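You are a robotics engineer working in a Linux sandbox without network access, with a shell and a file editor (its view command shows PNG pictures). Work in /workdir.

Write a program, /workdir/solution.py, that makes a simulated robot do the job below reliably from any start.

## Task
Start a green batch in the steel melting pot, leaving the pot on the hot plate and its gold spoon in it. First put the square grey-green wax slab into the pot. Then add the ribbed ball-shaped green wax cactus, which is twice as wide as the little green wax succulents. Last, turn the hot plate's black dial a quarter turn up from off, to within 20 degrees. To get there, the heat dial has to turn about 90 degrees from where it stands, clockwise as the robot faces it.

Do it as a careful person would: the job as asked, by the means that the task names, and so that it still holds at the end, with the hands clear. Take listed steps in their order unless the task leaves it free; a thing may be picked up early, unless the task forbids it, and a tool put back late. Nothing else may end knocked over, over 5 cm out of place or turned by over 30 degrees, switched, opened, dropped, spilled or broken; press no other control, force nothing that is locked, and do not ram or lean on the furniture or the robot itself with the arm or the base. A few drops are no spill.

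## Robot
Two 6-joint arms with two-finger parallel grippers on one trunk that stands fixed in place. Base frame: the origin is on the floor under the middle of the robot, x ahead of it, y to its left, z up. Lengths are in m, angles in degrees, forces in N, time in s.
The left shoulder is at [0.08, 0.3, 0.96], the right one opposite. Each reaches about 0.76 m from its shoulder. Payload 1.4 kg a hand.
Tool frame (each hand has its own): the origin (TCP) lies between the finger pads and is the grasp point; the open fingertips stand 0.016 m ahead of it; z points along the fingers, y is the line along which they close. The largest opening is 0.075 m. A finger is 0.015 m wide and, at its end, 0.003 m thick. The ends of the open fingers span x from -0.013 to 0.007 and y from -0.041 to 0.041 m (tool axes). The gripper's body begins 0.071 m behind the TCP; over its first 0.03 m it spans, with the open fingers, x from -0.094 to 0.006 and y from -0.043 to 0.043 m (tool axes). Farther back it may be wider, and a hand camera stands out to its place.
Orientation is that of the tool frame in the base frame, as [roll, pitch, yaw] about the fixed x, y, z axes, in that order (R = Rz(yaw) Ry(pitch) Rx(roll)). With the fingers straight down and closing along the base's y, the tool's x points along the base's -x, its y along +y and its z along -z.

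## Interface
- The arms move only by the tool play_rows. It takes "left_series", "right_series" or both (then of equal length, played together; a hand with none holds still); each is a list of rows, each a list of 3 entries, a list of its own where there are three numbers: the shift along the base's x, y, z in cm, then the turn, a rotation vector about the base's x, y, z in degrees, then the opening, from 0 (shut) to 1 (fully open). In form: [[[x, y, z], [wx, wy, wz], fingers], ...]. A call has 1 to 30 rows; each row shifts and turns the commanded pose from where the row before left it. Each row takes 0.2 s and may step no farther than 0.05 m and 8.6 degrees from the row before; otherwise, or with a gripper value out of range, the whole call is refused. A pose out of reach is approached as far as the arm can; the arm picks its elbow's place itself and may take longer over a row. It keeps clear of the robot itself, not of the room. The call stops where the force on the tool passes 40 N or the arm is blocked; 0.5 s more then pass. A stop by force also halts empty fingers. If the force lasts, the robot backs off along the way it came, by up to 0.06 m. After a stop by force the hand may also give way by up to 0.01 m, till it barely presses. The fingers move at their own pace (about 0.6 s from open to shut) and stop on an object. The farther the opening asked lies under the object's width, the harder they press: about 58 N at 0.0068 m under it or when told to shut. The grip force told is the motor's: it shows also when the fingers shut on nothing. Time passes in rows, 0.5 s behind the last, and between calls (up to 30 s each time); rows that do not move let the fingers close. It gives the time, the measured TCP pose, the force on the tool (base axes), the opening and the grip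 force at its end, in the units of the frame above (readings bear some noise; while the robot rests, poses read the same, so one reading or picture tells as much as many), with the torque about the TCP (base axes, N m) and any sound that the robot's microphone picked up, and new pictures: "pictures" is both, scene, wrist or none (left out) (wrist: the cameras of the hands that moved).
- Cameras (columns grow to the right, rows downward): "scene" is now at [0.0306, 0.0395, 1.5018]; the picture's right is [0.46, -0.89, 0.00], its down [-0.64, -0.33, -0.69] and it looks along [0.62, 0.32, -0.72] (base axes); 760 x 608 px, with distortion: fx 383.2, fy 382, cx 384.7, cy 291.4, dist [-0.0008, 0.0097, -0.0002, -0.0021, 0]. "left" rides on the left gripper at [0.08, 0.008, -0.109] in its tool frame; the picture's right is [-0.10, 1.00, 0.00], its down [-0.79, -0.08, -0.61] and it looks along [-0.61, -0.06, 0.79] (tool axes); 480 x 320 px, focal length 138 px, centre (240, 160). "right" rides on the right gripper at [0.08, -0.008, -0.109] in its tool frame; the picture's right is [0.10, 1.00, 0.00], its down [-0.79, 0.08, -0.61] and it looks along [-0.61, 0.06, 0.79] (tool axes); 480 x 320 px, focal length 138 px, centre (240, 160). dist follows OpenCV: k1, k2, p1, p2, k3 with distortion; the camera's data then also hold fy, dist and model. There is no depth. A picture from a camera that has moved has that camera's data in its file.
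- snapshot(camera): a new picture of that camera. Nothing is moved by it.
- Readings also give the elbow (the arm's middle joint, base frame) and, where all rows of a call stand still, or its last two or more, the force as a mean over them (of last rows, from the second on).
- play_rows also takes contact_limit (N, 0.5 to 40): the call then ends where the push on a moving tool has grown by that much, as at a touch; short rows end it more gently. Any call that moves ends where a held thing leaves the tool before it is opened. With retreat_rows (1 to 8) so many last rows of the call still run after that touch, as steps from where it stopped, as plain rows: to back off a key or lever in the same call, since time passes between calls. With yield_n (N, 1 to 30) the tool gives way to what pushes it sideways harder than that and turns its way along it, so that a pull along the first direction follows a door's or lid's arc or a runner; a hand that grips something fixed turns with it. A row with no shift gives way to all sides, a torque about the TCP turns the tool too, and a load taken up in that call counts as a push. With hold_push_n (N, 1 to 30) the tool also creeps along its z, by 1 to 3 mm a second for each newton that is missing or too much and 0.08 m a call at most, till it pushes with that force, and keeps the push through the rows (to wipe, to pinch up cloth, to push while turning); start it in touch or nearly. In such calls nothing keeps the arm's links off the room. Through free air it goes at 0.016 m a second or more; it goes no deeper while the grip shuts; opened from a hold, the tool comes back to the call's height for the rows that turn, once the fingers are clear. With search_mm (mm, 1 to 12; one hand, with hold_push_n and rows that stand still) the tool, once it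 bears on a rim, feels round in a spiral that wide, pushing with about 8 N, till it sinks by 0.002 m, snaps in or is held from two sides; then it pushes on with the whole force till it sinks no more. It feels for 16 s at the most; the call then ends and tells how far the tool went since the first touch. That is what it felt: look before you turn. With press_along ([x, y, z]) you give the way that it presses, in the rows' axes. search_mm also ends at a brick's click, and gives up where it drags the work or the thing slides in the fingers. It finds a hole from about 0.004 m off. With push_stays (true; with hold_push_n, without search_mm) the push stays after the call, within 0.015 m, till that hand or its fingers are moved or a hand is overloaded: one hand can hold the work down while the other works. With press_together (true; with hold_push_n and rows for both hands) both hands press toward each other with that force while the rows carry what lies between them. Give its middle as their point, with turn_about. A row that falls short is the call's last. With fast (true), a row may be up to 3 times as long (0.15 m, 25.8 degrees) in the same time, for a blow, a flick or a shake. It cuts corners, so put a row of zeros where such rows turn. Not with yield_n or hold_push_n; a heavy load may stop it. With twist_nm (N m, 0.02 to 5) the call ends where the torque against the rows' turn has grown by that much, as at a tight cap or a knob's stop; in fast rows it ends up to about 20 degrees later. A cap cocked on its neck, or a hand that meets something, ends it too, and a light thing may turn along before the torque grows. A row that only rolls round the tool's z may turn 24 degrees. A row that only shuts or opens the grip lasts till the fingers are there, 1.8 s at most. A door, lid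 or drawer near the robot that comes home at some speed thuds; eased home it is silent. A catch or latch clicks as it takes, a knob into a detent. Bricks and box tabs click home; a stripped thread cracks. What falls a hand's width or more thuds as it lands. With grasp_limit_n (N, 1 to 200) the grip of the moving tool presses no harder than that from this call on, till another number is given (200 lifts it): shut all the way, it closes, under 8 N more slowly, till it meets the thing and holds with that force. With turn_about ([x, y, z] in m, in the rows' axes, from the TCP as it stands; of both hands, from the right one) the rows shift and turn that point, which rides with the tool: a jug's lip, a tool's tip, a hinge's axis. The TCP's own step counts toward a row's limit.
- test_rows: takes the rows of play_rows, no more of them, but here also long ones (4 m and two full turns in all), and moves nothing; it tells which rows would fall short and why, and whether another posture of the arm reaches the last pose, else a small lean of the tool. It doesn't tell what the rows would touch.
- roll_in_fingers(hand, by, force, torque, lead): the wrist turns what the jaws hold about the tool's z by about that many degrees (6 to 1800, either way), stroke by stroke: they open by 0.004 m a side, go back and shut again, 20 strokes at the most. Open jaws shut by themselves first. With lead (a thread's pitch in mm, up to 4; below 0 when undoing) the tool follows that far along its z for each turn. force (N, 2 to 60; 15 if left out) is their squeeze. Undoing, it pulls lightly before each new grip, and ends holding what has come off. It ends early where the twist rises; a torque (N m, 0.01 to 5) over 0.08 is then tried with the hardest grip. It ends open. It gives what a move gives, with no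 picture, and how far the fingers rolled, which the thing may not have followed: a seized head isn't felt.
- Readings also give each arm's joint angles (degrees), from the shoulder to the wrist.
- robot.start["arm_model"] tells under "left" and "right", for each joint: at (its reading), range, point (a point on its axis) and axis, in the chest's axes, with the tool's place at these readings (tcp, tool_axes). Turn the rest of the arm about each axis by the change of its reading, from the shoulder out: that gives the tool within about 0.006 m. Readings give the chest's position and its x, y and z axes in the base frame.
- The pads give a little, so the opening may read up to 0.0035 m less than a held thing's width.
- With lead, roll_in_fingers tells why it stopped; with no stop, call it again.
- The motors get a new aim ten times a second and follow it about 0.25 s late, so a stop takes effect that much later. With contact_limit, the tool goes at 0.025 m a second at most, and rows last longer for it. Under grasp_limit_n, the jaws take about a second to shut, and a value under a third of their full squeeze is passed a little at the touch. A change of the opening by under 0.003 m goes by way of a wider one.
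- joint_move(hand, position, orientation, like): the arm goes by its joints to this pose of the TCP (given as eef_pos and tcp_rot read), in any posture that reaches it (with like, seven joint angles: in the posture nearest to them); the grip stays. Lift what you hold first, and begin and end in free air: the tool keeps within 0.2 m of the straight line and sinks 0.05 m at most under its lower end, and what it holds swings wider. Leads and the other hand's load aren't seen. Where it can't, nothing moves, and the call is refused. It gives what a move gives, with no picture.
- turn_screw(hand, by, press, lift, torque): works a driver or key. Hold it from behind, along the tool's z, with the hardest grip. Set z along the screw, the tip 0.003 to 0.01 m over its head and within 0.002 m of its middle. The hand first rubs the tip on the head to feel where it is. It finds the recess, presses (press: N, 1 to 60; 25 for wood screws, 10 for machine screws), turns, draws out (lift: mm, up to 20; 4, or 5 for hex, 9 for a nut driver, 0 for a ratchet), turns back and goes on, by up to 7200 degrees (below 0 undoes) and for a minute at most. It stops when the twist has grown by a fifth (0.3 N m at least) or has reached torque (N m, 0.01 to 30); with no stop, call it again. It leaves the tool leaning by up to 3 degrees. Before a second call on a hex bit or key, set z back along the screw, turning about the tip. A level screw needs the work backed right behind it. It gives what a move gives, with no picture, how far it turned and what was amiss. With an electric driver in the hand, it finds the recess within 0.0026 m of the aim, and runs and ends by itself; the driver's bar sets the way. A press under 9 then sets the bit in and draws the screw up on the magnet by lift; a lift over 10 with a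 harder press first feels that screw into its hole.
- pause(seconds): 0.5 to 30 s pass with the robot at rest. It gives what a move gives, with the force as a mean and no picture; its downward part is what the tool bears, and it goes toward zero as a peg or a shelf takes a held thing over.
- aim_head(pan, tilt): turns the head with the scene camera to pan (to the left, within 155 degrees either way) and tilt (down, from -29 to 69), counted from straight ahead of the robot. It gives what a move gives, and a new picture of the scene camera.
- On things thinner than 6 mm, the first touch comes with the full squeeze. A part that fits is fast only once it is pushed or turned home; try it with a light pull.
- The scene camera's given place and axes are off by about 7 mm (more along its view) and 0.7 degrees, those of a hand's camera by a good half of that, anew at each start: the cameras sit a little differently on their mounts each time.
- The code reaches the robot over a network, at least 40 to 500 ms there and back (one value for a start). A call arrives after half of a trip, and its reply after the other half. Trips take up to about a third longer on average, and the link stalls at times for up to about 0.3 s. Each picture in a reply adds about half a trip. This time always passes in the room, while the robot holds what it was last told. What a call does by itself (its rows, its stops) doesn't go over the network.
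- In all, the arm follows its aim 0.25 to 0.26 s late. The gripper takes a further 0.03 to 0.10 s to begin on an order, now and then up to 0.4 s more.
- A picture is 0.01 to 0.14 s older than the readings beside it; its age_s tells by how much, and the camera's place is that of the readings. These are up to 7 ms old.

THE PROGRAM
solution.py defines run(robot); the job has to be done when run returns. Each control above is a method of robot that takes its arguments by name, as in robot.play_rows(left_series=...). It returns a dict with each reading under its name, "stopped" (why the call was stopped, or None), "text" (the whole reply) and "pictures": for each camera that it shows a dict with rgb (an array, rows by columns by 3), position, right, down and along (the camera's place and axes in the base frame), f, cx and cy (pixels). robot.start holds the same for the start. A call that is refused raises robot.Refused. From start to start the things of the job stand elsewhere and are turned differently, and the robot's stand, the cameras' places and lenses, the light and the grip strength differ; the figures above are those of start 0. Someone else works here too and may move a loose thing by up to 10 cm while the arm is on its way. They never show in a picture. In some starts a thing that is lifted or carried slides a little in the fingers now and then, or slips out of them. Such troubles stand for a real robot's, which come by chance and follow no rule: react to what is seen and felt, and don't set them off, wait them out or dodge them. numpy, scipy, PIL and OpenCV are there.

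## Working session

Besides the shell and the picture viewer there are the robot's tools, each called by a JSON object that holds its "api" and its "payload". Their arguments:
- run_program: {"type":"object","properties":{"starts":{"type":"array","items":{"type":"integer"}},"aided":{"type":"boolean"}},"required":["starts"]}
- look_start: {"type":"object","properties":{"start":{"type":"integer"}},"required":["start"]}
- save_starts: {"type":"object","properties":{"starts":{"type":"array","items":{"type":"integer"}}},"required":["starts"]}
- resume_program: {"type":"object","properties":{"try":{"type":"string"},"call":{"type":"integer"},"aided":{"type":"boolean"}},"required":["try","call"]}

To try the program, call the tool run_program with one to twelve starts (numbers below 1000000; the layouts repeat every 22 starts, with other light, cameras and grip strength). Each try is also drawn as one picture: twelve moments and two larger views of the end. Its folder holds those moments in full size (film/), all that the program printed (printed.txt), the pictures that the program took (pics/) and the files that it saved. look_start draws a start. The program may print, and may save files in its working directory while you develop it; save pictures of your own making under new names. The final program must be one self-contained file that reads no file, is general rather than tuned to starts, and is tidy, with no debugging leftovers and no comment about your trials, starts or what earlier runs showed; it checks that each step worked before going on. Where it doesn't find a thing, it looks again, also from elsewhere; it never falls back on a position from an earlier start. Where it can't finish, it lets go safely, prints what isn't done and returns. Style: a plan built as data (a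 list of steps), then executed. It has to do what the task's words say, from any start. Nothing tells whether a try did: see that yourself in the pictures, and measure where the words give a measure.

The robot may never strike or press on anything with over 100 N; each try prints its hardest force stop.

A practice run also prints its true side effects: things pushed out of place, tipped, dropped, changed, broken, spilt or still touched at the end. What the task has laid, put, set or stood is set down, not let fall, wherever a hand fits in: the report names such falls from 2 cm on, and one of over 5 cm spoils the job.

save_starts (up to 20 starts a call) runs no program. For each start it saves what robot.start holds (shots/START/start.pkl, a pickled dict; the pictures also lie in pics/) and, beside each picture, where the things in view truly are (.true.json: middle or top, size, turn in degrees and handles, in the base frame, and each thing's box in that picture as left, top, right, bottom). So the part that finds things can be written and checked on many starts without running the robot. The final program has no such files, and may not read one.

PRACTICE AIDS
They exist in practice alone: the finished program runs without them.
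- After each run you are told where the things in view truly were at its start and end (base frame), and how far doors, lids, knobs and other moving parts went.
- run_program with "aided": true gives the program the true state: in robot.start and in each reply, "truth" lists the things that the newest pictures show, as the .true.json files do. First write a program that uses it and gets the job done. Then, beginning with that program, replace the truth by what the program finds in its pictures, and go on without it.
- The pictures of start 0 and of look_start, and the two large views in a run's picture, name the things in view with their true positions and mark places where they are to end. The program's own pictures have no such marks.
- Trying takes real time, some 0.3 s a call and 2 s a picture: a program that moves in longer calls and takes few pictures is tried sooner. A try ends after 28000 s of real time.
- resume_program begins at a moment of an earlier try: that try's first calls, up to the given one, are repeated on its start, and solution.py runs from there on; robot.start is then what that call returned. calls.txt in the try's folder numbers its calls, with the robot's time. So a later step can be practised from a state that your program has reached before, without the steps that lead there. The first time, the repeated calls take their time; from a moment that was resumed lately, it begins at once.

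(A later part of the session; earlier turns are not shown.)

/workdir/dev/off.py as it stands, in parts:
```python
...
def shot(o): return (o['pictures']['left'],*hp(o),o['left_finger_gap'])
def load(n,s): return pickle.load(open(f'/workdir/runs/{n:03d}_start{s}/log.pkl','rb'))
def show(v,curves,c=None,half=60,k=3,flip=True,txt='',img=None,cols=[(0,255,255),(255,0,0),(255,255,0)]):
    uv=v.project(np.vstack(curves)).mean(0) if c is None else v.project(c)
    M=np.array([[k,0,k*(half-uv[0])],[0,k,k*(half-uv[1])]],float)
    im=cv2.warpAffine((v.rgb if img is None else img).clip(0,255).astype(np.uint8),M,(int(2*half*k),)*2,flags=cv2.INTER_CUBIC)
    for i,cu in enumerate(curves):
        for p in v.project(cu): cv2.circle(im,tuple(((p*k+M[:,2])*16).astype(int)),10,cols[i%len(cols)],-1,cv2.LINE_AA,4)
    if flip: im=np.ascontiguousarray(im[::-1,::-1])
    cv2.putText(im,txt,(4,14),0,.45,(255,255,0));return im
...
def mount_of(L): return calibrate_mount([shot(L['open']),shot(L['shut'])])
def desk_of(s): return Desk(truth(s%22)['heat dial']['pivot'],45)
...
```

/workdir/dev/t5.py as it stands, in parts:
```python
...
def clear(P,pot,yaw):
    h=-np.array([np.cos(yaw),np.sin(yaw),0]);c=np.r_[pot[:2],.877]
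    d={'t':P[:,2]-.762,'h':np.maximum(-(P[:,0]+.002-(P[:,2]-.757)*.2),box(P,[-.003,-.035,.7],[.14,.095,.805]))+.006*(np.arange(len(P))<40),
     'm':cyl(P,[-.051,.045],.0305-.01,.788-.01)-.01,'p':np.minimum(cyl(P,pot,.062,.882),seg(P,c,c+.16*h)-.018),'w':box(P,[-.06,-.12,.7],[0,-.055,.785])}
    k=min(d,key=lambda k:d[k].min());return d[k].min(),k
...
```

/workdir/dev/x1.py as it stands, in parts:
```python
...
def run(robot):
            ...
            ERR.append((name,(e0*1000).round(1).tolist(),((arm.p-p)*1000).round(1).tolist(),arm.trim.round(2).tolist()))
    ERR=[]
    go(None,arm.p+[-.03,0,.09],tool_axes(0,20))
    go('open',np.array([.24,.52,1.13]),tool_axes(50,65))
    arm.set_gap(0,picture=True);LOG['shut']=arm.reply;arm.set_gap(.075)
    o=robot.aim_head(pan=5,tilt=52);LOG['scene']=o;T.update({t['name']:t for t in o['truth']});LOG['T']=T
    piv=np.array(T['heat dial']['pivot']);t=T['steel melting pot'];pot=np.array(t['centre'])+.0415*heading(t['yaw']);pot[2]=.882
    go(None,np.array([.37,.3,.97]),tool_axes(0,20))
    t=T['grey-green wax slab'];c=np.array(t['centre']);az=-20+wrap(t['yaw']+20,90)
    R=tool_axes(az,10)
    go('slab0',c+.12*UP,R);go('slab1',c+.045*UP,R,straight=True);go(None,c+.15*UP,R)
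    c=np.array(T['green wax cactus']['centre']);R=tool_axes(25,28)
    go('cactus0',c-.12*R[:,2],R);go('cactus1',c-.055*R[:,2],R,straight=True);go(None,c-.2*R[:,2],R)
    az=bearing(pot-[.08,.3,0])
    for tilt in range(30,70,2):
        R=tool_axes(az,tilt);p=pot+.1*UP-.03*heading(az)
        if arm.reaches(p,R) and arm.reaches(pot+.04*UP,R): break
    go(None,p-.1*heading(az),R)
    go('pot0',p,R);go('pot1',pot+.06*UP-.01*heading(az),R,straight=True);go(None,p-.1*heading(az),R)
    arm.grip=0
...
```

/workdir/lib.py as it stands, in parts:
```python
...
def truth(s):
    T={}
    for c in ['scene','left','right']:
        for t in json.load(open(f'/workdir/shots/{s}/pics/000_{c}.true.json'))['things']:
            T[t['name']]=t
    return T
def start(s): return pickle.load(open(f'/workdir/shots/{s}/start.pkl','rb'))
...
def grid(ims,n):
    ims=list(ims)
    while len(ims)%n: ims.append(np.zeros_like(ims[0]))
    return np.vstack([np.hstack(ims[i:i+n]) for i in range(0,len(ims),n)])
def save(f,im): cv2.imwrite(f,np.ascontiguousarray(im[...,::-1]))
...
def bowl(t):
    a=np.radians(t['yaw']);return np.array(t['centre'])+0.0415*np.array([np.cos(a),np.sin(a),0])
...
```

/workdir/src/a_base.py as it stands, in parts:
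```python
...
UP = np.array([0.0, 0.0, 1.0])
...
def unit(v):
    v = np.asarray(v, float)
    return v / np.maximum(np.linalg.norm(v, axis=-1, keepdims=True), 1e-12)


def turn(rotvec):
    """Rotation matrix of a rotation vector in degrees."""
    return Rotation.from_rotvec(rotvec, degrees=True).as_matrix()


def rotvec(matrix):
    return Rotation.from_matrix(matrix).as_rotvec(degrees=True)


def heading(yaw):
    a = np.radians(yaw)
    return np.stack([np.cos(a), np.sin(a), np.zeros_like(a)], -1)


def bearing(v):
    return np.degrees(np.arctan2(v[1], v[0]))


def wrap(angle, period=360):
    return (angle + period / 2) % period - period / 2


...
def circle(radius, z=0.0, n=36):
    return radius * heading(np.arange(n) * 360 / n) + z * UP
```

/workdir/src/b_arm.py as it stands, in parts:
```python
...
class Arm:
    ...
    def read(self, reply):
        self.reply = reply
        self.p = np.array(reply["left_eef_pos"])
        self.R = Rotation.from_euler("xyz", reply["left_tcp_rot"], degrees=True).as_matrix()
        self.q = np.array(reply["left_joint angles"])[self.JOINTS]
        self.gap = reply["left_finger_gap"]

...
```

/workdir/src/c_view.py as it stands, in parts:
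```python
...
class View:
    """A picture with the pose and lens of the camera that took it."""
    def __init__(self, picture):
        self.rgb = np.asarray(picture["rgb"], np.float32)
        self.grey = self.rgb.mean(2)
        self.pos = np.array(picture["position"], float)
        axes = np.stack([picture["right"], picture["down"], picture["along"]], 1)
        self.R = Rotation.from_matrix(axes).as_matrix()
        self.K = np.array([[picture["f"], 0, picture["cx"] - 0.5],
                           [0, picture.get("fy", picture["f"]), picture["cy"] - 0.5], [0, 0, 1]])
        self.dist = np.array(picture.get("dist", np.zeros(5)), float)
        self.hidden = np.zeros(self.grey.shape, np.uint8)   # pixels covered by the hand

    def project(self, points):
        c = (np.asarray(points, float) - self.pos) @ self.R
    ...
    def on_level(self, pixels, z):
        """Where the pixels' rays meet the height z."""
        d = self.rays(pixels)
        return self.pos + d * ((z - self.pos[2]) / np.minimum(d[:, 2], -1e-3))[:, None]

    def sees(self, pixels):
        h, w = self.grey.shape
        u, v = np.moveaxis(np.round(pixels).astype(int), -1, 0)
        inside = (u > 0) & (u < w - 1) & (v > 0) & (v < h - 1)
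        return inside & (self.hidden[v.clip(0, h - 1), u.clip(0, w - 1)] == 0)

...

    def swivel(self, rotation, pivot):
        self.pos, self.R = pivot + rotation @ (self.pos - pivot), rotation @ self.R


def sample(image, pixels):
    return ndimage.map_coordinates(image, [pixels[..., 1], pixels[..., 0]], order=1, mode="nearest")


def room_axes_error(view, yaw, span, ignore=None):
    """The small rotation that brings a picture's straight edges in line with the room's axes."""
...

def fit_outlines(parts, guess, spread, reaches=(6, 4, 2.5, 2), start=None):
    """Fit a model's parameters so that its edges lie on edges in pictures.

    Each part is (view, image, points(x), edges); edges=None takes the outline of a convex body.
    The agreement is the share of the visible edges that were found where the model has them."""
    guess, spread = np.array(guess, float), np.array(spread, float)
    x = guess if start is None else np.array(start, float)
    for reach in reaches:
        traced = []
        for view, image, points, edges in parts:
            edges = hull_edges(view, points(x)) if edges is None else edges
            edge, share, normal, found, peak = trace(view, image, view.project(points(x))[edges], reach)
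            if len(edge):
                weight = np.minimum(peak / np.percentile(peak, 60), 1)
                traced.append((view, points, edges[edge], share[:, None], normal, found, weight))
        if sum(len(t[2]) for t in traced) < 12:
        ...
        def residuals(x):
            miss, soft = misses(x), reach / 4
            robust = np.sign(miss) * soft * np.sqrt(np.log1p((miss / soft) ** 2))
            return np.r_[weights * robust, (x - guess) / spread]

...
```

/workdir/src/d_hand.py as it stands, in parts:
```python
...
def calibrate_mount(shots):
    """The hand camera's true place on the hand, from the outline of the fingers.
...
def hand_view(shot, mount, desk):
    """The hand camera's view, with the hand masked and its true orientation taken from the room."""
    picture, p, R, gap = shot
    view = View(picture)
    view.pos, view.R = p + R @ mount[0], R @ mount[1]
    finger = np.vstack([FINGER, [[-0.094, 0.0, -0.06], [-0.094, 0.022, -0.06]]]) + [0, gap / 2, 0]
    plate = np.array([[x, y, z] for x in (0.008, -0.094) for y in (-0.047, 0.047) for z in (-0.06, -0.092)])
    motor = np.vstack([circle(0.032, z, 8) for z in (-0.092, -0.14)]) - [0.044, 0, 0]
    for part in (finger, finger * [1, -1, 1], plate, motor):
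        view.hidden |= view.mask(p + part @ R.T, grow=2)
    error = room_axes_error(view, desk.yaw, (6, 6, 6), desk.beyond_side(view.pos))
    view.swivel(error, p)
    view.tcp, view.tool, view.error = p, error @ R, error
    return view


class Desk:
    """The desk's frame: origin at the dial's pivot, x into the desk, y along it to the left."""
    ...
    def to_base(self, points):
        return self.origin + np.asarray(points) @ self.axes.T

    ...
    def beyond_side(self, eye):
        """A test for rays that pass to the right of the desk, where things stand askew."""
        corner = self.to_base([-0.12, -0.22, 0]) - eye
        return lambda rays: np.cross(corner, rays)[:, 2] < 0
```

View /tmp/a.png

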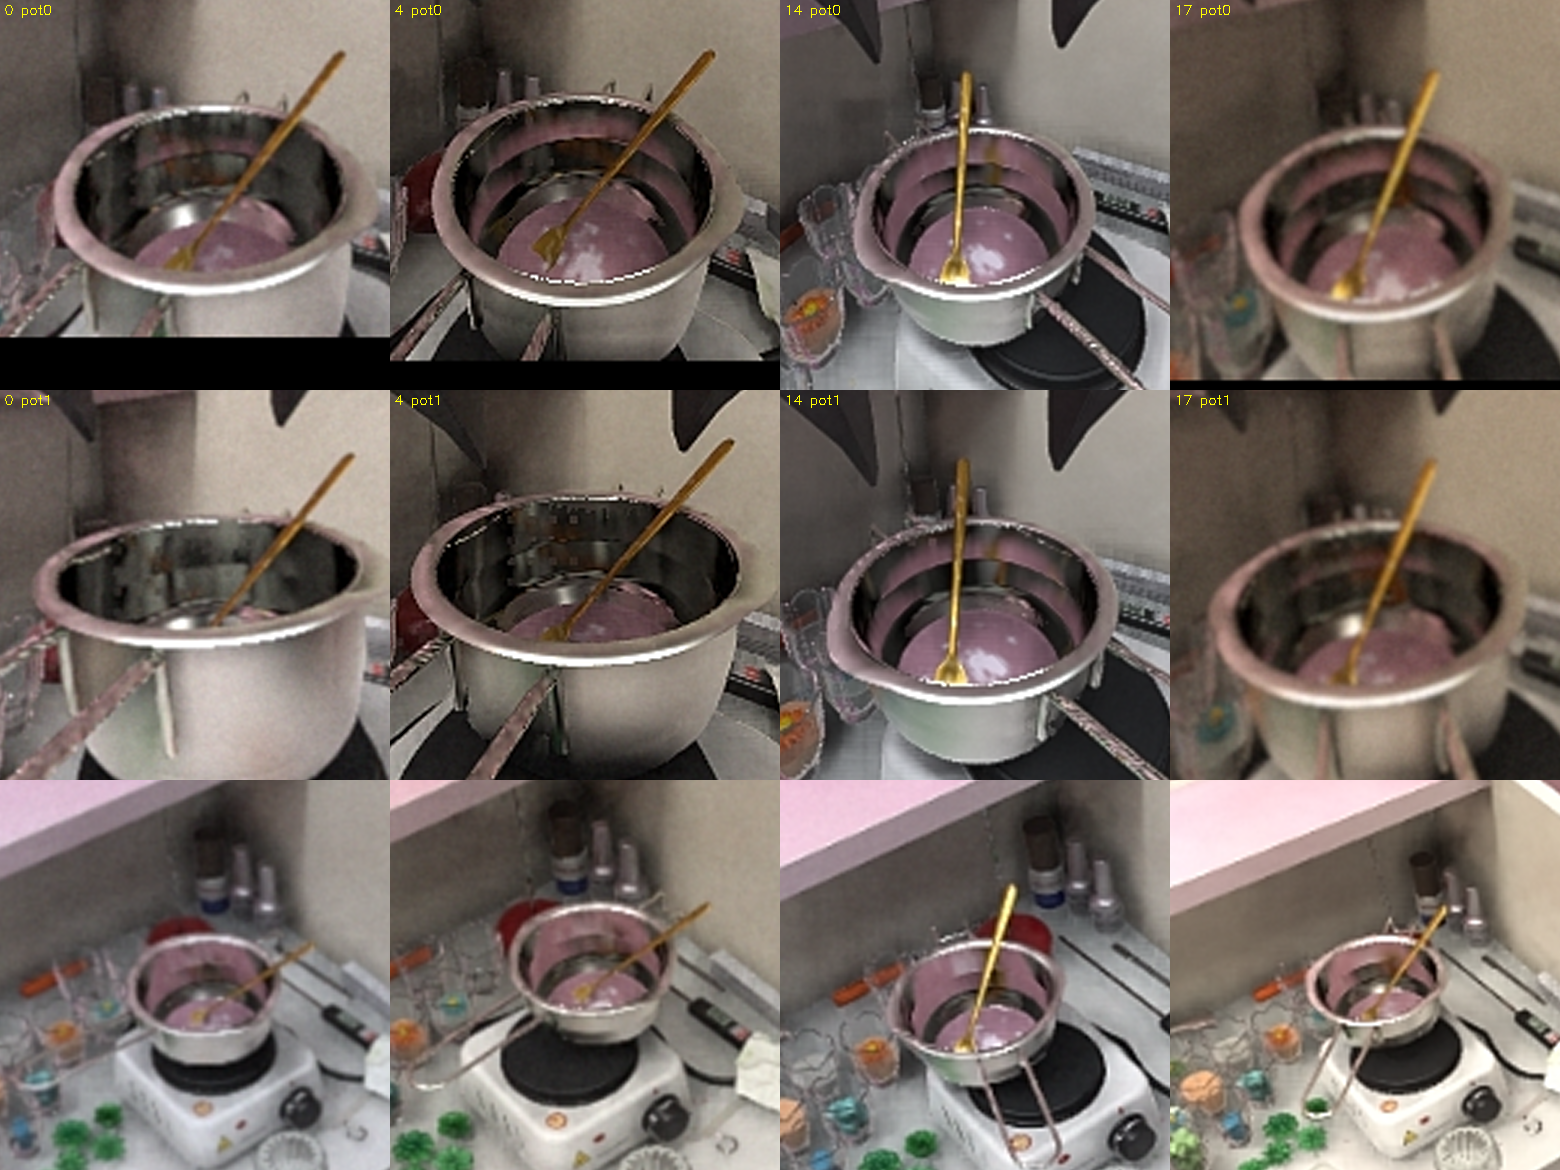

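```bash
cd /workdir; cat > src/e_find.py <<'E'
# ---------------------------------------------------------------- the hot plate and the pot

TABLE = 0.75
DIAL_HEIGHT = 0.028
DIAL_RADIUS = 0.0145
DIAL_FACE = -0.0165
BURNER = np.array([0.074, 0.030, 0.0262])      # middle of the burner's foot, in the desk's frame
BURNER_RADIUS = 0.053
MARKS = [((0.0039, 0.0745, -0.0006), 0.6, 1.1),    # yellow triangle, red lamp and orange sticker:
         ((0.0044, 0.0560, 0.0095), -0.4, 0.3),    # place on the housing and range of hue
         ((0.0245, 0.0780, 0.0271), 0.25, 0.62)]
POT_RIM = TABLE + 0.132
POT_DEPTH = 0.063
POT_INNER, POT_OUTER = 0.051, 0.0575
HANDLE_LENGTH = 0.18


def round_dial(radius, x, angles):
    """Points round the dial's axis in the desk's frame; angles run clockwise from the top."""
    a = np.radians(angles)
    return np.stack(np.broadcast_arrays(x, -radius * np.sin(a), radius * np.cos(a)), -1)


def lattice(half, step):
    """Offsets that fill a box with these half sizes."""
    axes = [step * np.arange(-int(h / step), int(h / step) + 1) for h in half]
    return np.stack(np.meshgrid(*axes), -1).reshape(-1, len(half))


def brightness(view, points):
    """Log brightness at the points; NaN where they are not seen."""
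    pixels = view.project(points)
    return np.where(view.sees(pixels), np.log(sample(view.grey, pixels) + 15), np.nan)


def contrast(light, dark, most):
    return np.nan_to_num(np.clip(light - dark, -most, most)).mean(-1) / most


def best_offset(score, half, step):
    """The offset in a box with the highest score, searched coarsely and then finely."""
    offsets = lattice(half, step)
    scores = np.concatenate([score(part) for part in np.array_split(offsets, 1 + len(offsets) // 4000)])
    fine = lattice(step * (np.array(half) > 0), step / 2)
    offsets = (offsets[np.argsort(scores)[-20:], None] + fine).reshape(-1, 3)
    scores = score(offsets)
    return offsets[scores.argmax()], scores.max()


def spot_hot_plate(view, desk, half, step):
    """Search for the black dial and the black burner on their white housing."""
    top, front = np.arange(-110, 31, 20), heading(np.arange(120, 221, 12.5))
    pairs = [(round_dial(0.026, 0.003, top), round_dial(0.009, -0.008, top)),
             (BURNER + 0.061 * front, BURNER + 0.05 * front + 0.006 * UP)]

    def score(offsets):
        return np.minimum(*[contrast(*[brightness(view, desk.to_base(p) + offsets[:, None]) for p in pair], 1.2)
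                            for pair in pairs])

    offset, best = best_offset(score, half, step)
    return Desk(desk.origin + offset, desk.yaw) if best > 0.45 else None


def warm_spots(view):
    """Centres and hues (0 red, 1 yellow) of the small warm-coloured spots in a picture."""
    red, green, blue = np.moveaxis(cv2.GaussianBlur(view.rgb, (0, 0), 0.7), -1, 0)
    warmth = np.log((red + 10) / (blue + 10))
    warmth -= cv2.resize(ndimage.median_filter(warmth[::4, ::4], 15), warmth.shape[::-1])
    labels = ndimage.label(warmth > 0.2)[0]
    spots = [[-99, -99, -9]]
    for label, (rows, cols) in enumerate(ndimage.find_objects(labels), 1):
        if min(rows.start, cols.start) < 4 or rows.stop > len(red) - 4 or cols.stop > len(red[0]) - 4:
            continue
        box = np.s_[rows.start - 4:rows.stop + 4, cols.start - 4:cols.stop + 4]
        core = labels[box] == label
        if 3 <= core.sum() < 1500:
            near = ndimage.binary_dilation(core, iterations=2)
            weight = (red[box] - blue[box] * np.median((red[box] / (blue[box] + 0.1))[~near])) * near
            row, col = ndimage.center_of_mass(np.maximum(weight - 0.15 * weight.max(), 1e-6))
            hue = (green[box] - blue[box])[core].sum() / (red[box] - blue[box])[core].sum()
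            spots.append([col + cols.start - 4, row + rows.start - 4, hue])
    return np.array(spots)


def measure_hot_plate(view, desk, half):
    """The desk's frame as this hand view has it.  Also corrects the view's orientation."""
    desk = spot_hot_plate(view, desk, (half,) * 3, 0.004)
    if desk is None:
        return None
    ring = np.arange(0, 360, 7.5)
    dial = np.vstack([round_dial(DIAL_RADIUS, DIAL_FACE, ring), round_dial(0.018, 0.002, ring)])
    front = BURNER + BURNER_RADIUS * heading(np.arange(100, 241, 5.0))
    chain = np.c_[np.arange(1, len(front)), np.arange(len(front) - 1)]
    spots, seen = warm_spots(view), []
    for place, low, high in MARKS:
        pixel = view.project(desk.to_base(place))
        away = np.linalg.norm(spots[:, :2] - pixel, axis=1) + 99 * ((spots[:, 2] < low) | (spots[:, 2] > high))
        if away.min() < 0.012 * view.K[0, 0] / np.linalg.norm(desk.to_base(place) - view.pos):
            seen.append((place, spots[away.argmin(), :2]))

    def placed(points):
        return lambda x: desk.origin + x[:3] + np.asarray(points) @ (turn(x[3:]) @ desk.axes).T

    def marks(x):
        return np.ravel([view.project(placed(place)(x)) - pixel for place, pixel in seen])

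    fit = fit_outlines([(view, -view.grey, placed(dial), None), (view, -view.grey, placed(front), chain)],
                       np.zeros(6), [0.01] * 3 + [0.7] * 3, (4, 3, 2), marks=marks)
    if fit.agreement < 0.4:
        return None
    back = turn(-fit.x[3:])
    view.correct(back)
    return Desk(view.tcp + back @ (desk.origin + fit.x[:3] - view.tcp), desk.yaw)


def spot_pot(view, guess, half, step):
    """Search for the pot's rim: a ring that is lighter than what lies on either side."""
    def score(offsets):
        inside, flange, outside = (brightness(view, guess + offsets[:, None] + circle(r, n=48))
                                   for r in (POT_INNER - 0.004, (POT_INNER + POT_OUTER) / 2, POT_OUTER + 0.004))
        return 0.6 * contrast(flange, inside, 0.5) + 0.4 * contrast(flange, outside, 0.3)

    offset, best = best_offset(score, half, step)
    return guess + offset, best


def measure_pot(view, guess, half):
    """The middle of the pot's rim as this hand view has it."""
    centre, score = spot_pot(view, guess, half, 0.003)
    ring = np.c_[np.arange(60), np.roll(np.arange(60), -1)]

    def placed(radius, z):
        return lambda x: centre + x[:3] + circle(radius, z, 60) @ turn([x[3], x[4], 0]).T

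    fit = fit_outlines([(view, view.grey, placed(POT_INNER, 0), ring),
                        (view, view.grey, placed(POT_OUTER, -0.001), ring[:, ::-1])],
                       np.zeros(5), [0.005] * 3 + [0.5] * 2, (3, 2, 2))
    DEBUG.append((score, fit))
    return centre + fit.x[:3] if score > 0.15 and fit.agreement > 0.3 else None


def line_strength(view, image, points, across):
    """How much the image stands out along thin lines; points and across end in (n, 3)."""
    pixels = [view.project(points + k * across) for k in (0, -1, 1)]
    middle, left, right = (sample(image, p) for p in pixels)
    rise = np.minimum(middle - left, middle - right)
    return np.where(view.sees(pixels[0]), rise, 0)


def find_handle(view, rim):
    """A score for each whole degree: does the pot's two-wire handle point that way?"""
    out = heading(np.arange(360.0))[:, None]
    side = np.cross(UP, out)
    along = np.linspace(0.065, 0.165, 26)[:, None]
    light = np.log(view.grey + 15)
    pink = np.log((view.rgb[..., 0] + 15) / (view.rgb[..., 1] + 15))
    total = 0
    for sign in (-1, 1):
        wire = rim + along * out + sign * np.interp(along, [0.055, 0.165], [0.021, 0.014]) * side - 0.005 * UP
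        rises = [line_strength(view, image, wire, 0.005 * side) for image in (light, -light, 3 * pink)]
        total = total + np.clip(np.max(rises, 0), 0, 0.25).mean(1)
    return ndimage.gaussian_filter1d(total, 1.0, mode="wrap")


def find_spoon(view, rim):
    """The spoon's lower and upper end, from the rim's middle, and how clearly it is seen."""
    red, green, blue = np.moveaxis(np.log(view.rgb + 15), -1, 0)
    gold = np.minimum(red, green + 0.25) - blue
    out = heading(np.arange(0, 360, 1.5))[:, None, None]
    aside = np.arange(-0.03, 0.031, 0.003)[:, None, None]
    low = -0.025 * out + aside * np.cross(UP, out) - (POT_DEPTH - 0.002) * UP
    span = POT_INNER * out + 0.002 * UP - low
    shaft = rim + low + np.linspace(0.3, 1.35, 24)[:, None] * span
    across = 0.006 * unit(np.cross(span, rim - view.pos))
    score = np.clip(line_strength(view, gold, shaft, across), 0, 0.4).mean(-1)
    i, j = np.unravel_index(score.argmax(), score.shape)
    return np.array([low[i, j, 0], low[i, j, 0] + 0.135 * unit(span[i, j, 0])]), score[i, j]


DEBUG = []
E
cat > src/f_wax.py <<'E'
# ---------------------------------------------------------------- the wax

SLAB_SIDE, SLAB_HEIGHT = 0.056, 0.019
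CACTUS_RADIUS, CACTUS_HEIGHT = 0.026, 0.028

Pose = namedtuple("Pose", "p R")   # of a piece of wax: the middle of its underside, and its axes


def rounded_square(side, z, corner=0.011):
    quarters = [(side / 2 - corner) * np.sqrt(2) * heading(a + 45.0) + corner * heading(a + np.linspace(0, 90, 5))
                for a in (0, 90, 180, 270)]
    return np.vstack(quarters) + z * UP


def balanced(view, around):
    """The picture without its colour cast, judged by the grey and white table tops."""
    h, w = view.grey.shape
    pixels = np.stack(np.meshgrid(np.arange(2, w, 5), np.arange(2, h, 5)), -1).reshape(-1, 2)
    colours = np.log(cv2.blur(view.rgb, (5, 5))[pixels[:, 1], pixels[:, 0]] + 1)
    near = np.linalg.norm(view.on_level(pixels, TABLE) - around, axis=1) < 0.3
    tints = (colours - colours[:, 1:2])[near & view.sees(pixels) & (colours.min(1) > 4.2) & (colours.max(1) < 5.5)]
    cast = np.zeros(3)
    for width in (0.15, 0.08, 0.05):
        close = np.abs(tints - cast).max(1) < width
        if close.sum() > 30:
            cast = np.median(tints[close], 0)
    return view.rgb * np.exp(-cast).astype(np.float32)


class Slab:
    name = "wax slab"
    width, height = SLAB_SIDE, SLAB_HEIGHT
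    outline = rounded_square(SLAB_SIDE, SLAB_HEIGHT)
    body = np.vstack([outline, rounded_square(SLAB_SIDE - 0.004, 0), rounded_square(0.03, 0)])

    @staticmethod
    def pixels(rgb):
        red, green, blue = np.moveaxis(np.log(cv2.GaussianBlur(rgb, (0, 0), 1.3) + 5), -1, 0)
        return (green - blue > 0.085) & (green - blue < 0.33) & (green - red > -0.005) & (green - red < 0.15)

    @staticmethod
    def edge_image(rgb):
        red, green, blue = np.moveaxis(rgb, -1, 0)
        return np.maximum(2 * green - red - blue, -5) + 0.1 * green

    @staticmethod
    def judge(view, blob):
        """The pose of a slab that would show as this blob, and how badly its size fits."""
        flat = view.on_level(np.argwhere(blob)[:, ::-1], TABLE + SLAB_HEIGHT)[:, :2]
        centre, size, yaw = cv2.minAreaRect(flat.astype(np.float32))
        misfit = np.abs(np.log((np.array(size) + 1e-6) / (SLAB_SIDE + 0.003))).max()
        return Pose(np.array([*centre, TABLE]), turn([0, 0, yaw])), misfit


class Cactus:
    name = "wax cactus"
    width, height = 2 * CACTUS_RADIUS, CACTUS_HEIGHT
    outline = np.vstack([circle((CACTUS_RADIUS - 0.001) * r, CACTUS_HEIGHT * z, 24) for r, z in
                         [(0.96, 0.02), (1, 0.2), (0.95, 0.45), (0.8, 0.7), (0.58, 0.88), (0.3, 0.97)]])
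    body = np.vstack([outline[::2], circle(0.012, n=6)])

    @staticmethod
    def pixels(rgb):
        red, green, blue = np.moveaxis(np.log(cv2.GaussianBlur(rgb, (0, 0), 1.0) + 8), -1, 0)
        return (green - red > 0.2) & (green - blue > 0.15)

    @staticmethod
    def edge_image(rgb):
        red, green, blue = np.moveaxis(rgb, -1, 0)
        return np.clip((green - np.maximum(red, blue)) / np.sqrt(green + 10), 0, 2.5)

    @staticmethod
    def judge(view, blob):
        """The pose of a cactus that would show as this blob, and how badly its size fits."""
        depth = ndimage.distance_transform_edt(ndimage.binary_fill_holes(blob))
        pixel = np.argwhere(depth > 0.9 * depth.max()).mean(0)[::-1]
        centre = view.on_level([pixel], TABLE + 0.4 * CACTUS_HEIGHT)[0]
        pose = Pose(np.array([*centre[:2], TABLE]), np.eye(3))
        expected = cv2.distanceTransform(view.mask(pose.p + Cactus.outline), cv2.DIST_L2, 5).max()
        return pose, abs(np.log(depth.max() / max(expected, 1)))


def spot_wax(view, wax, around, radius):
    """The blob of this wax's colour whose size fits best, as a pose on the table."""
    rgb = balanced(view, around)
    mask = cv2.morphologyEx(wax.pixels(rgb).astype(np.uint8), cv2.MORPH_CLOSE, np.ones((3, 3)))
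    mask = cv2.morphologyEx(mask & (1 - view.hidden), cv2.MORPH_OPEN, np.ones((3, 3)))
    count, labels, stats, centres = cv2.connectedComponentsWithStats(mask)
    near = np.linalg.norm(view.on_level(centres, TABLE) - around, axis=1) < radius
    found = [wax.judge(view, labels == i) for i in range(1, count) if near[i] and stats[i, cv2.CC_STAT_AREA] > 50]
    DEBUG.append(sorted(round(float(f[1]), 2) for f in found)[:3])
    pose, misfit = min(found, key=lambda f: f[1], default=(None, 9))
    return pose if misfit < 0.3 else None


def measure_wax(view, wax, guess, height_spread):
    """The pose of a piece of wax that lies near the guess, from its outline."""
    def placed(x):
        return guess.p + x[:3] + wax.outline @ (turn([0, 0, x[3]]) @ guess.R).T

    fit = fit_outlines([(view, wax.edge_image(balanced(view, guess.p)), placed, None)],
                       np.zeros(4), [0.02, 0.02, height_spread, 10])
    DEBUG.append(round(fit.agreement, 2))
    return Pose(guess.p + fit.x[:3], turn([0, 0, fit.x[3]]) @ guess.R) if fit.agreement > 0.4 else None


E
python - <<'E'
s=open('/workdir/src/c_view.py').read()
s=s.replace("reaches=(6, 4, 2.5, 2), start=None):","reaches=(6, 4, 2.5, 2), marks=lambda x: []):")
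s=s.replace("""    x = guess if start is None else np.array(start, float)
""","""    x = guess
""")
s=s.replace("return np.r_[weights * robust, (x - guess) / spread]","return np.r_[weights * robust, 3 * np.array(marks(x)), (x - guess) / spread]")
s=s.replace('''    def swivel(self, rotation, pivot):
        self.pos, self.R = pivot + rotation @ (self.pos - pivot), rotation @ self.R
''','''    def correct(self, rotation):
        """Turn the camera, and the hand that bears it, about the TCP."""
        self.pos = self.tcp + rotation @ (self.pos - self.tcp)
        self.R, self.error = rotation @ self.R, rotation @ self.error
''')
s=s.replace("# pixels covered by the hand\n","# pixels covered by the hand\n        self.tcp, self.error = self.pos, np.eye(3)   # error: from the hand's read axes to its true ones\n")
open('/workdir/src/c_view.py','w').write(s)
s=open('/workdir/src/d_hand.py').read()
s=s.replace('''    error = room_axes_error(view, desk.yaw, (6, 6, 6), desk.beyond_side(view.pos))
    view.swivel(error, p)
    view.tcp, view.tool, view.error = p, error @ R, error
''','''    view.correct(room_axes_error(view, desk.yaw, (6, 6, 6), desk.beyond_side(view.pos)))
''').replace("view.pos, view.R = p + R @ mount[0], R @ mount[1]","view.tcp, view.pos, view.R = p, p + R @ mount[0], R @ mount[1]")
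open('/workdir/src/d_hand.py','w').write(s)
E
cat > /tmp/v.py <<'E'
exec(open('dev/off.py').read())
import time
S=[(s,start(s)['pictures']['scene']) for s in range(24)]+[(s,load(9,s)['scene']['pictures']['scene']) for s in (0,4,14,17)]+[(19,load(7,19)[4]['pictures']['scene'])]
for s,pic in S:
    t0=time.time();v=View(pic);T=truth(s);DEBUG.clear()
    d=spot_hot_plate(v,Desk([.55,.2,.778],45),(.35,.4,0),.006)
    out=f'{s:2d} '
    if d is None: print(out,'no plate');continue
    out+=f"dial {((d.origin-T['heat dial']['pivot'])*1e3).round()[:2]}"
    b=bowl(T['steel melting pot']);b[2]=.882
    g=d.to_base(BURNER);g[2]=POT_RIM;c,sc=spot_pot(v,g,(.07,.07,0),.003)
    h=find_handle(v,c);hh=h.copy();hh[(np.arange(-12,13)+h.argmax())%360]=0;sp,ss=find_spoon(v,c)
    out+=f" pot {((c-b)*1e3).round()[:2]} {sc:.2f} handle {wrap(h.argmax()-180-T['steel melting pot']['yaw']):.0f} {h.max():.2f}/{hh.max():.2f} spoon {wrap(bearing(sp[1]-sp[0])+43.5-T['steel melting pot']['yaw']):.0f} {ss:.2f}"
    for w,n in ((Slab,'grey-green wax slab'),(Cactus,'green wax cactus')):
        p=spot_wax(v,w,np.array([.45,.25,.75]),.5);p=p and measure_wax(v,w,p,.0005)
        out+=f" {w.name[4:]} "+('none' if p is None else f"{((p.p-T[n]['centre'])*1e3).round()[:2]}"+(f"{wrap(bearing(p.R[:,0])-T[n]['yaw'],90):.0f}" if w is Slab else ''))
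    print(out,DEBUG,f'{time.time()-t0:.1f}s')
E
python /tmp/v.py
```

```text
 0 dial [-1.  1.] pot [-6. -0.] 0.32 handle -142 0.11/0.09 spoon -2 0.16 slab [-1. -9.]-1 cactus none [[0.03, 1.15, 1.16], 1.0, [0.38, 0.98]] 0.4s
 1 dial [ 0. -5.] pot [-5.  4.] 0.32 handle 96 0.11/0.10 spoon -3 0.23 slab [-2. -3.]-0 cactus [2. 2.] [[0.03], 1.0, [0.11, 0.53, 0.71], 0.98] 0.6s
 2 dial [-3. -2.] pot [-6.  6.] 0.37 handle 93 0.11/0.09 spoon -3 0.18 slab [ 1. -2.]-0 cactus none [[0.04], 0.98, [0.41, 0.89, 0.94]] 0.6s
 3 dial [7. 0.] pot [4. 0.] 0.38 handle 0 0.13/0.11 spoon -3 0.17 slab [  7. -10.]-0 cactus none [[0.01, 1.23, 1.37], 1.0, [0.5, 0.76]] 0.5s
 4 dial [27. -5.] pot [-79.   1.] 0.33 handle -126 0.14/0.12 spoon 90 0.03 slab [16. -5.]0 cactus [21.  5.] [[0.03, 1.06], 1.0, [0.3, 0.33, 0.56], 0.62] 0.7s
 5 dial [-12.  -8.] pot [-18.  -3.] 0.30 handle 95 0.11/0.09 spoon -2 0.17 slab [-5. -4.]-1 cactus none [[0.02, 1.14], 1.0, [0.47, 0.63, 0.85]] 0.6s
 6 dial [4. 4.] pot [-71. -20.] 0.30 handle -143 0.10/0.09 spoon -72 0.03 slab [7. 2.]0 cactus none [[0.06], 1.0, [0.42, 0.74]] 0.5s
 7 dial [ 9. 10.] pot [  9. -11.] 0.26 handle -139 0.10/0.08 spoon -89 0.15 slab [8. 1.]-1 cactus [14.  3.] [[0.01, 1.15], 1.0, [0.13, 0.44, 0.69], 1.0] 0.5s
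 8 dial [-8.  0.] pot [-14.   6.] 0.37 handle 91 0.10/0.09 spoon -3 0.19 slab [-5.  3.]0 cactus none [[0.01, 1.03, 1.48], 1.0, [0.4, 0.82]] 0.3s
 9 dial [-2.  9.] pot [-4.  6.] 0.38 handle 0 0.11/0.11 spoon -4 0.15 slab [1. 3.]-1 cactus none [[0.03, 0.97, 1.72], 1.0, [0.42]] 0.4s
10 dial [-12.  10.] pot [-17.   7.] 0.37 handle -1 0.15/0.11 spoon -3 0.21 slab [-9.  2.]-0 cactus none [[0.02], 1.0, [0.43, 0.82, 0.89]] 0.5s
11 dial [12. 16.] pot [-63. -15.] 0.29 handle 117 0.10/0.09 spoon -82 0.03 slab [12.  6.]-0 cactus [15.  9.] [[0.02], 1.0, [0.15, 0.69], 1.0] 0.4s
12 dial [14. -2.] pot [  8. -24.] 0.23 handle -125 0.12/0.10 spoon 6 0.22 slab [ 11. -10.]-1 cactus none [[0.03, 1.43], 1.0, [0.34, 0.9]] 0.4s
13 dial [-17. -11.] pot [-23.  -3.] 0.30 handle -1 0.11/0.11 spoon -1 0.16 slab [-12.  -9.]-0 cactus none [[0.02], 1.0, [0.42]] 0.3s
14 dial [-6. -8.] pot [-18.   1.] 0.34 handle 4 0.25/0.18 spoon -145 0.35 slab [-9. -8.]1 cactus [-8. -7.] [[0.02, 1.23], 1.0, [0.12, 0.57, 0.8], 0.93] 0.5s
15 dial [-13. -11.] pot [-21.  -2.] 0.33 handle -142 0.11/0.09 spoon -3 0.21 slab [-15.  -8.]0 cactus none [[0.01, 0.98, 1.2], 1.0, [0.44]] 0.3s
16 dial [15.  7.] pot [-84. -28.] 0.39 handle -173 0.17/0.12 spoon -113 0.05 slab [15.  5.]1 cactus [18. 11.] [[0.01, 1.11, 1.36], 1.0, [0.08, 0.62, 0.85], 1.0] 0.5s
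17 dial [  3. -12.] pot [-94. -60.] 0.33 handle -168 0.18/0.15 spoon -136 0.05 slab [ 3. -6.]-1 cactus none [[0.0, 0.51], 1.0, [0.65]] 0.3s
18 dial [11. 13.] pot [ 3. 12.] 0.28 handle 90 0.09/0.08 spoon -3 0.15 slab [9. 1.]1 cactus none [[0.04, 0.86, 0.88], 1.0, [0.39]] 0.3s
19 dial [24. -6.] pot [ 22. -13.] 0.27 handle 100 0.16/0.11 spoon -1 0.12 slab [14.  1.]-1 cactus none [[0.04, 0.49], 0.98, [0.56]] 0.3s
20 dial [-3. -4.] pot [-14.   4.] 0.31 handle 96 0.11/0.10 spoon -1 0.18 slab [-3. -6.]0 cactus [-4. -5.] [[0.02], 1.0, [0.14, 1.18], 1.0] 0.4s
21 dial [-2. -5.] pot [-13.   1.] 0.25 handle 93 0.12/0.10 spoon -2 0.14 slab [-1. -2.]0 cactus none [[0.03], 1.0, [0.88]] 0.3s
22 dial [-7.  4.] pot [-12.   1.] 0.33 handle -2 0.11/0.10 spoon -2 0.17 slab [-4. -5.]-0 cactus none [[0.02, 0.8, 0.83], 1.0, [0.37]] 0.4s
23 dial [-9.  1.] pot [-18.  12.] 0.44 handle -132 0.12/0.12 spoon -3 0.28 slab [-14.   0.]1 cactus [-15.   7.] [[0.01], 1.0, [0.11, 0.64, 1.0], 0.88] 0.5s
 0 dial [-4.  1.] pot [-7. -2.] 0.27 handle -1 0.10/0.09 spoon -2 0.18 slab [-3. -8.]1 cactus [ 0. -7.] [[0.04, 0.52, 0.9], 1.0, [0.09, 0.4, 1.16], 0.96] 0.4s
 4 dial [24.  4.] pot [-82.  -2.] 0.41 handle -121 0.16/0.12 spoon 89 0.03 slab [16. -7.]-0 cactus [21.  2.] [[0.02, 0.55, 1.07], 1.0, [0.06, 0.46, 1.13], 0.72] 0.4s
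14 dial [-15.  -2.] pot [-24.   4.] 0.37 handle 4 0.26/0.17 spoon -140 0.30 slab [-13.  -3.]0 cactus [-12.  -4.] [[0.03, 0.65, 0.94], 1.0, [0.12, 0.35, 0.78], 0.9] 0.4s
17 dial [ 3. -9.] pot [-94. -63.] 0.36 handle -167 0.17/0.12 spoon -52 0.06 slab [ 2. -7.]-1 cactus [10. -4.] [[0.01, 0.58, 0.73], 1.0, [0.15, 0.37], 0.79] 0.4s
19 dial [21. -6.] pot [-75. -10.] 0.36 handle -107 0.13/0.10 spoon -71 0.05 slab [14. -4.]-0 cactus [26.  4.] [[0.05, 0.66, 0.84], 1.0, [0.1, 0.53], 0.78] 0.4s
```

```bash
cd /workdir; cat >> dev/off.py <<'E'
def ortho(v,c,yaw,ur,vr,k):
    A=turn([0,0,yaw]);U,V=np.meshgrid(np.arange(*ur,1/k),-np.arange(*vr,1/k));P=np.array(c)+U[...,None]*A[:,0]+V[...,None]*A[:,1]
    uv=v.project(P).astype(np.float32);im=cv2.remap(v.rgb,uv[...,0],uv[...,1],cv2.INTER_CUBIC).clip(0,255).astype(np.uint8)
    m=(np.abs((U+.01)%.02-.01)<.6/k)&(np.abs((V+.01)%.02-.01)<.6/k);im[ndimage.binary_dilation(m)]=(0,255,255);return im
E
cat > /tmp/v.py <<'E'
exec(open('dev/off.py').read())
ims=[]
for s in (0,4,14,17):
    L=load(9,s);m=mount_of(L);d=desk_of(s);t=L['T']['steel melting pot'];b=bowl(t);b[2]=.882
    v=View(L['scene']['pictures']['scene']);dd=spot_hot_plate(v,Desk([.55,.2,.778],45),(.35,.4,0),.006);c,sc=spot_pot(v,b+dd.origin-d.origin,(.015,.015,0),.003)
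    ims.append(ortho(v,c-.005*UP,t['yaw']+180,(-.07,.2),(-.07,.07),1900))
    for k in ('pot0','pot1'):
        v=hand_view(shot(L[k]),m,d);DEBUG.clear();c=measure_pot(v,b,(.025,)*3);h=find_handle(v,c);sp,ss=find_spoon(v,c)
        print(s,k,rotvec(v.error).round(1),((c-b)*1e3).round(1),round(DEBUG[0][0],2),(DEBUG[0][1].x*[1e3,1e3,1e3,1,1]).round(1),round(DEBUG[0][1].agreement,2),f"handle {wrap(h.argmax()-180-t['yaw']):.0f} {h.max():.2f} spoon {wrap(bearing(sp[1]-sp[0])+43.5-t['yaw']):.0f} {ss:.2f}")
        ims.append(ortho(v,c-.005*UP,t['yaw']+180,(-.07,.2),(-.07,.07),1900))
save('/tmp/a.png',grid(ims,3))
E
python /tmp/v.py
```

```text
0 pot0 [-0.6  1.4 -0. ] [-15.2  -3.6   8.7] 0.78 [-0.2 -2.1 -0.3  0.9 -1.2] 0.43 handle 179 0.13 spoon 3 0.39
0 pot1 [-0.9  1.2 -0.2] [-8.6 -2.3  3.5] 0.59 [ 0.4 -2.3  0.5  0.1  0.3] 0.66 handle -178 0.17 spoon 1 0.34
4 pot0 [-1.9  4.4  4.6] [-12.6   3.7  16.3] 0.85 [ 2.4 -0.8 -0.2  0.7  0.9] 0.67 handle -110 0.14 spoon -0 0.40
4 pot1 [-1.5  4.3  2.2] [-14.3   2.4  12.8] 0.63 [ 0.7  0.9 -2.2  0.9 -0.5] 0.46 handle 175 0.13 spoon -3 0.39
14 pot0 [ 0.1 -1.  -1.9] [-16.4   3.3   6.2] 0.88 [-1.4  0.3  0.2 -0.1 -0.6] 0.59 handle 152 0.21 spoon -1 0.38
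14 pot1 [ 0.3 -0.8 -0.3] [-9.4  2.2  0.5] 0.81 [ 2.6 -0.8 -1.   0.2  0.6] 0.73 handle 154 0.17 spoon 0 0.39
17 pot0 [ 1.6 -4.3 -3.5] [-0.2 -4.2 -8.7] 0.81 [ 1.3  0.3  0.3 -0.1  0.8] 0.64 handle 164 0.13 spoon -2 0.31
17 pot1 [ 2.2 -4.6 -2.5] [  4.5  -1.8 -11.7] 0.78 [ 1.5 -1.8 -1.2  0.9 -1.2] 0.43 handle 166 0.13 spoon 1 0.36
```

View /tmp/a.png

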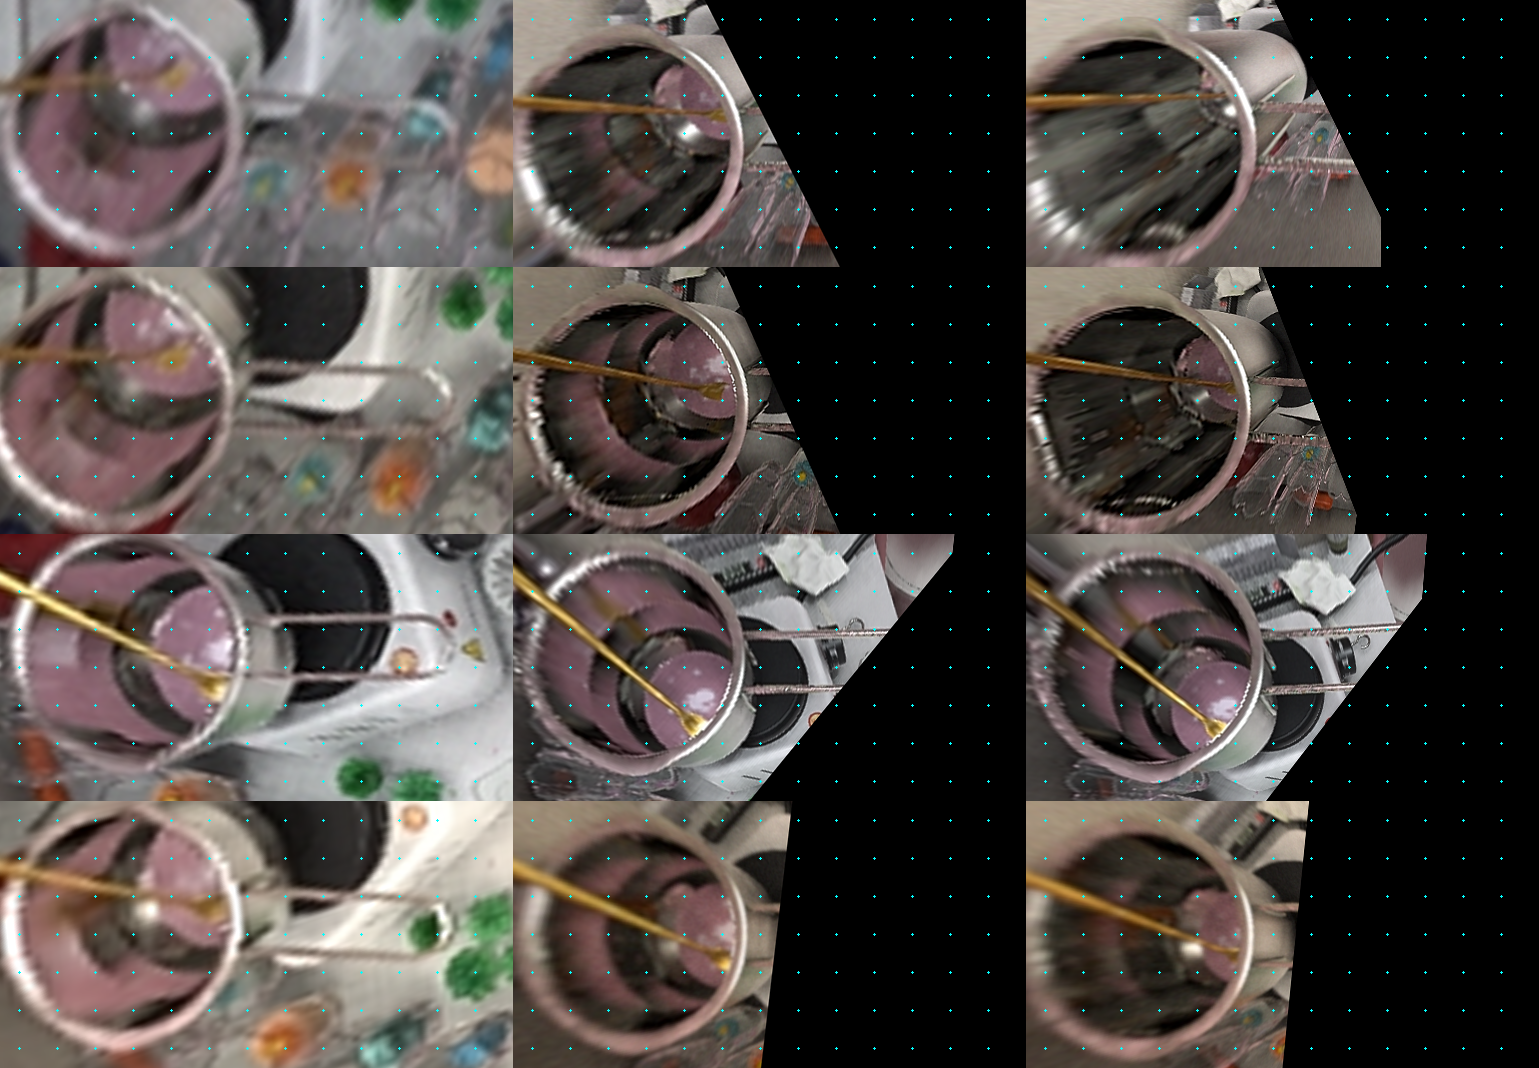

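```bash
cd /workdir; cat > /tmp/v.py <<'E'
exec(open('dev/off.py').read())
ims=[]
VV=[]
for s in (0,4,14,17):
    L=load(9,s);m=mount_of(L)
    for k in ('dial0','dial1','dial2'): VV.append((s,k,L[k],m))
L=load(5,1);m=calibrate_mount([shot(start(1))])
for k in (1,2,3,4,5,6,7,8): VV.append((1,k,L[k],m))
ring = np.c_[np.arange(60), np.roll(np.arange(60), -1)]
for s,k,o,m in VV:
    d=desk_of(s);v=hand_view(shot(o),m,d);e0=rotvec(v.error);dd=measure_hot_plate(v,d,.028)
    if dd is None: print(s,k,'none');continue
    print(s,k,((d.origin-dd.origin)*1e3).round(1),e0.round(1),rotvec(v.error).round(1))
    if k in('dial0',1,8,2):
        b=bowl(truth(s)['steel melting pot']);b[2]=.882;b=b+dd.origin-d.origin
        ims.append(show(v,[b+circle(.054,0,60),b+circle(.0615,-.001,60)],b,60,3.3,txt=f'{s} {k}'))
for s in (0,4,14,17):
    L=load(9,s);d=desk_of(s);v=View(L['scene']['pictures']['scene']);b=bowl(truth(s)['steel melting pot']);b[2]=.882
    dd=spot_hot_plate(v,Desk([.55,.2,.778],45),(.35,.4,0),.006);c,sc=spot_pot(v,b+dd.origin-d.origin,(.015,.015,0),.003)
    f=fit_outlines([(v,v.grey,lambda x:c+[x[0],x[1],0]+circle(x[2],0,60),ring),(v,v.grey,lambda x:c+[x[0],x[1],0]+circle(x[3],-.001,60),ring[:,::-1])],[0,0,.054,.061],[.005]*4,(3,2,2));print(s,f)
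    x=f.x;ims.append(show(v,[c+[x[0],x[1],0]+circle(r,0,60) for r in x[2:]],c,60,3.3,flip=False))
save('/tmp/a.png',grid(ims,4))
E
python /tmp/v.py
```

```text
0 dial0 [-0.5  6.7 -6.6] [-0.4  1.8 -1.3] [-0.2  2.  -1.4]
0 dial1 [ 3.  10.2 -7.2] [-0.2  1.5 -0.9] [ 0.3  1.4 -1.5]
0 dial2 [ 4.1  7.2 -8.5] [ 0.3  1.2 -1.4] [ 0.8  1.7 -1.5]
4 dial0 [ 3.5  9.9 -9.3] [-1.   1.5  3.1] [-0.8  1.4  2.9]
4 dial1 [  0.9   6.7 -11. ] [-4.6 -0.5  1.9] [-1.3  0.5  1.5]
4 dial2 [  3.    7.7 -12. ] [-1.4  2.5  2.8] [-1.2  2.   3.1]
14 dial0 [-3.2  0.7  0.3] [ 0.6 -1.  -0.8] [ 0.7 -1.  -0.9]
14 dial1 [-2.4  2.4  1.9] [ 0.4 -0.7 -0.1] [ 0.9 -1.4 -0.5]
14 dial2 [-3.2  0.9  2.3] [ 1.1 -0.9 -0.6] [ 0.9 -1.4 -0.6]
17 dial0 [-8.1 -0.4 15.8] [ 0.7 -4.5 -2.6] [ 0.6 -3.8 -2.9]
17 dial1 [-10.3   0.9  20. ] [ 1.1 -4.6 -1.5] [ 1.3 -4.4 -1.9]
17 dial2 [-10.7  -1.2  19.8] [ 0.8 -5.3 -1.2] [ 1.7 -4.8 -2.4]
1 1 [ 7.3 -3.8 13.3] [-3.1 -3.6  1.3] [-3.1 -3.5  1.3]
1 2 [-1.8 -1.6 -1. ] [-1.7 -1.2  1. ] [-1.8 -1.2  1.1]
1 3 [-1.6 -1.4  0.3] [-1.9 -1.7  0.6] [-1.9 -1.6  0.6]
1 4 [ 7.9 -7.6 14. ] [-3.2 -4.7  0.8] [-3.8 -5.2  0.8]
1 5 [-5.   4.6 -5.6] [-1.2 -0.6  0.8] [-1.3 -0.5  0.9]
1 6 [-3.2  0.6  2.9] [-1.7 -0.8  0.8] [-1.5 -1.   0.4]
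1 7 [-5.3  0.6  3.1] [-0.7 -0.9 -0.1] [-1.1 -1.2  0.2]
1 8 [-2.8 -0.2  3. ] [-1.3 -0.7  1.7] [-1.1 -0.8  1.3]
0 Fit(x=array([-0.0025, -0.0073,  0.0556,  0.0644]), agreement=0.7941176470588235)
4 Fit(x=array([ 0.0046, -0.0083,  0.058 ,  0.0664]), agreement=0.7989130434782609)
14 Fit(x=array([ 0.0021, -0.0095,  0.0559,  0.0623]), agreement=0.8118279569892473)
17 Fit(x=array([ 0.0011, -0.0081,  0.0555,  0.0636]), agreement=0.9054054054054054)
```

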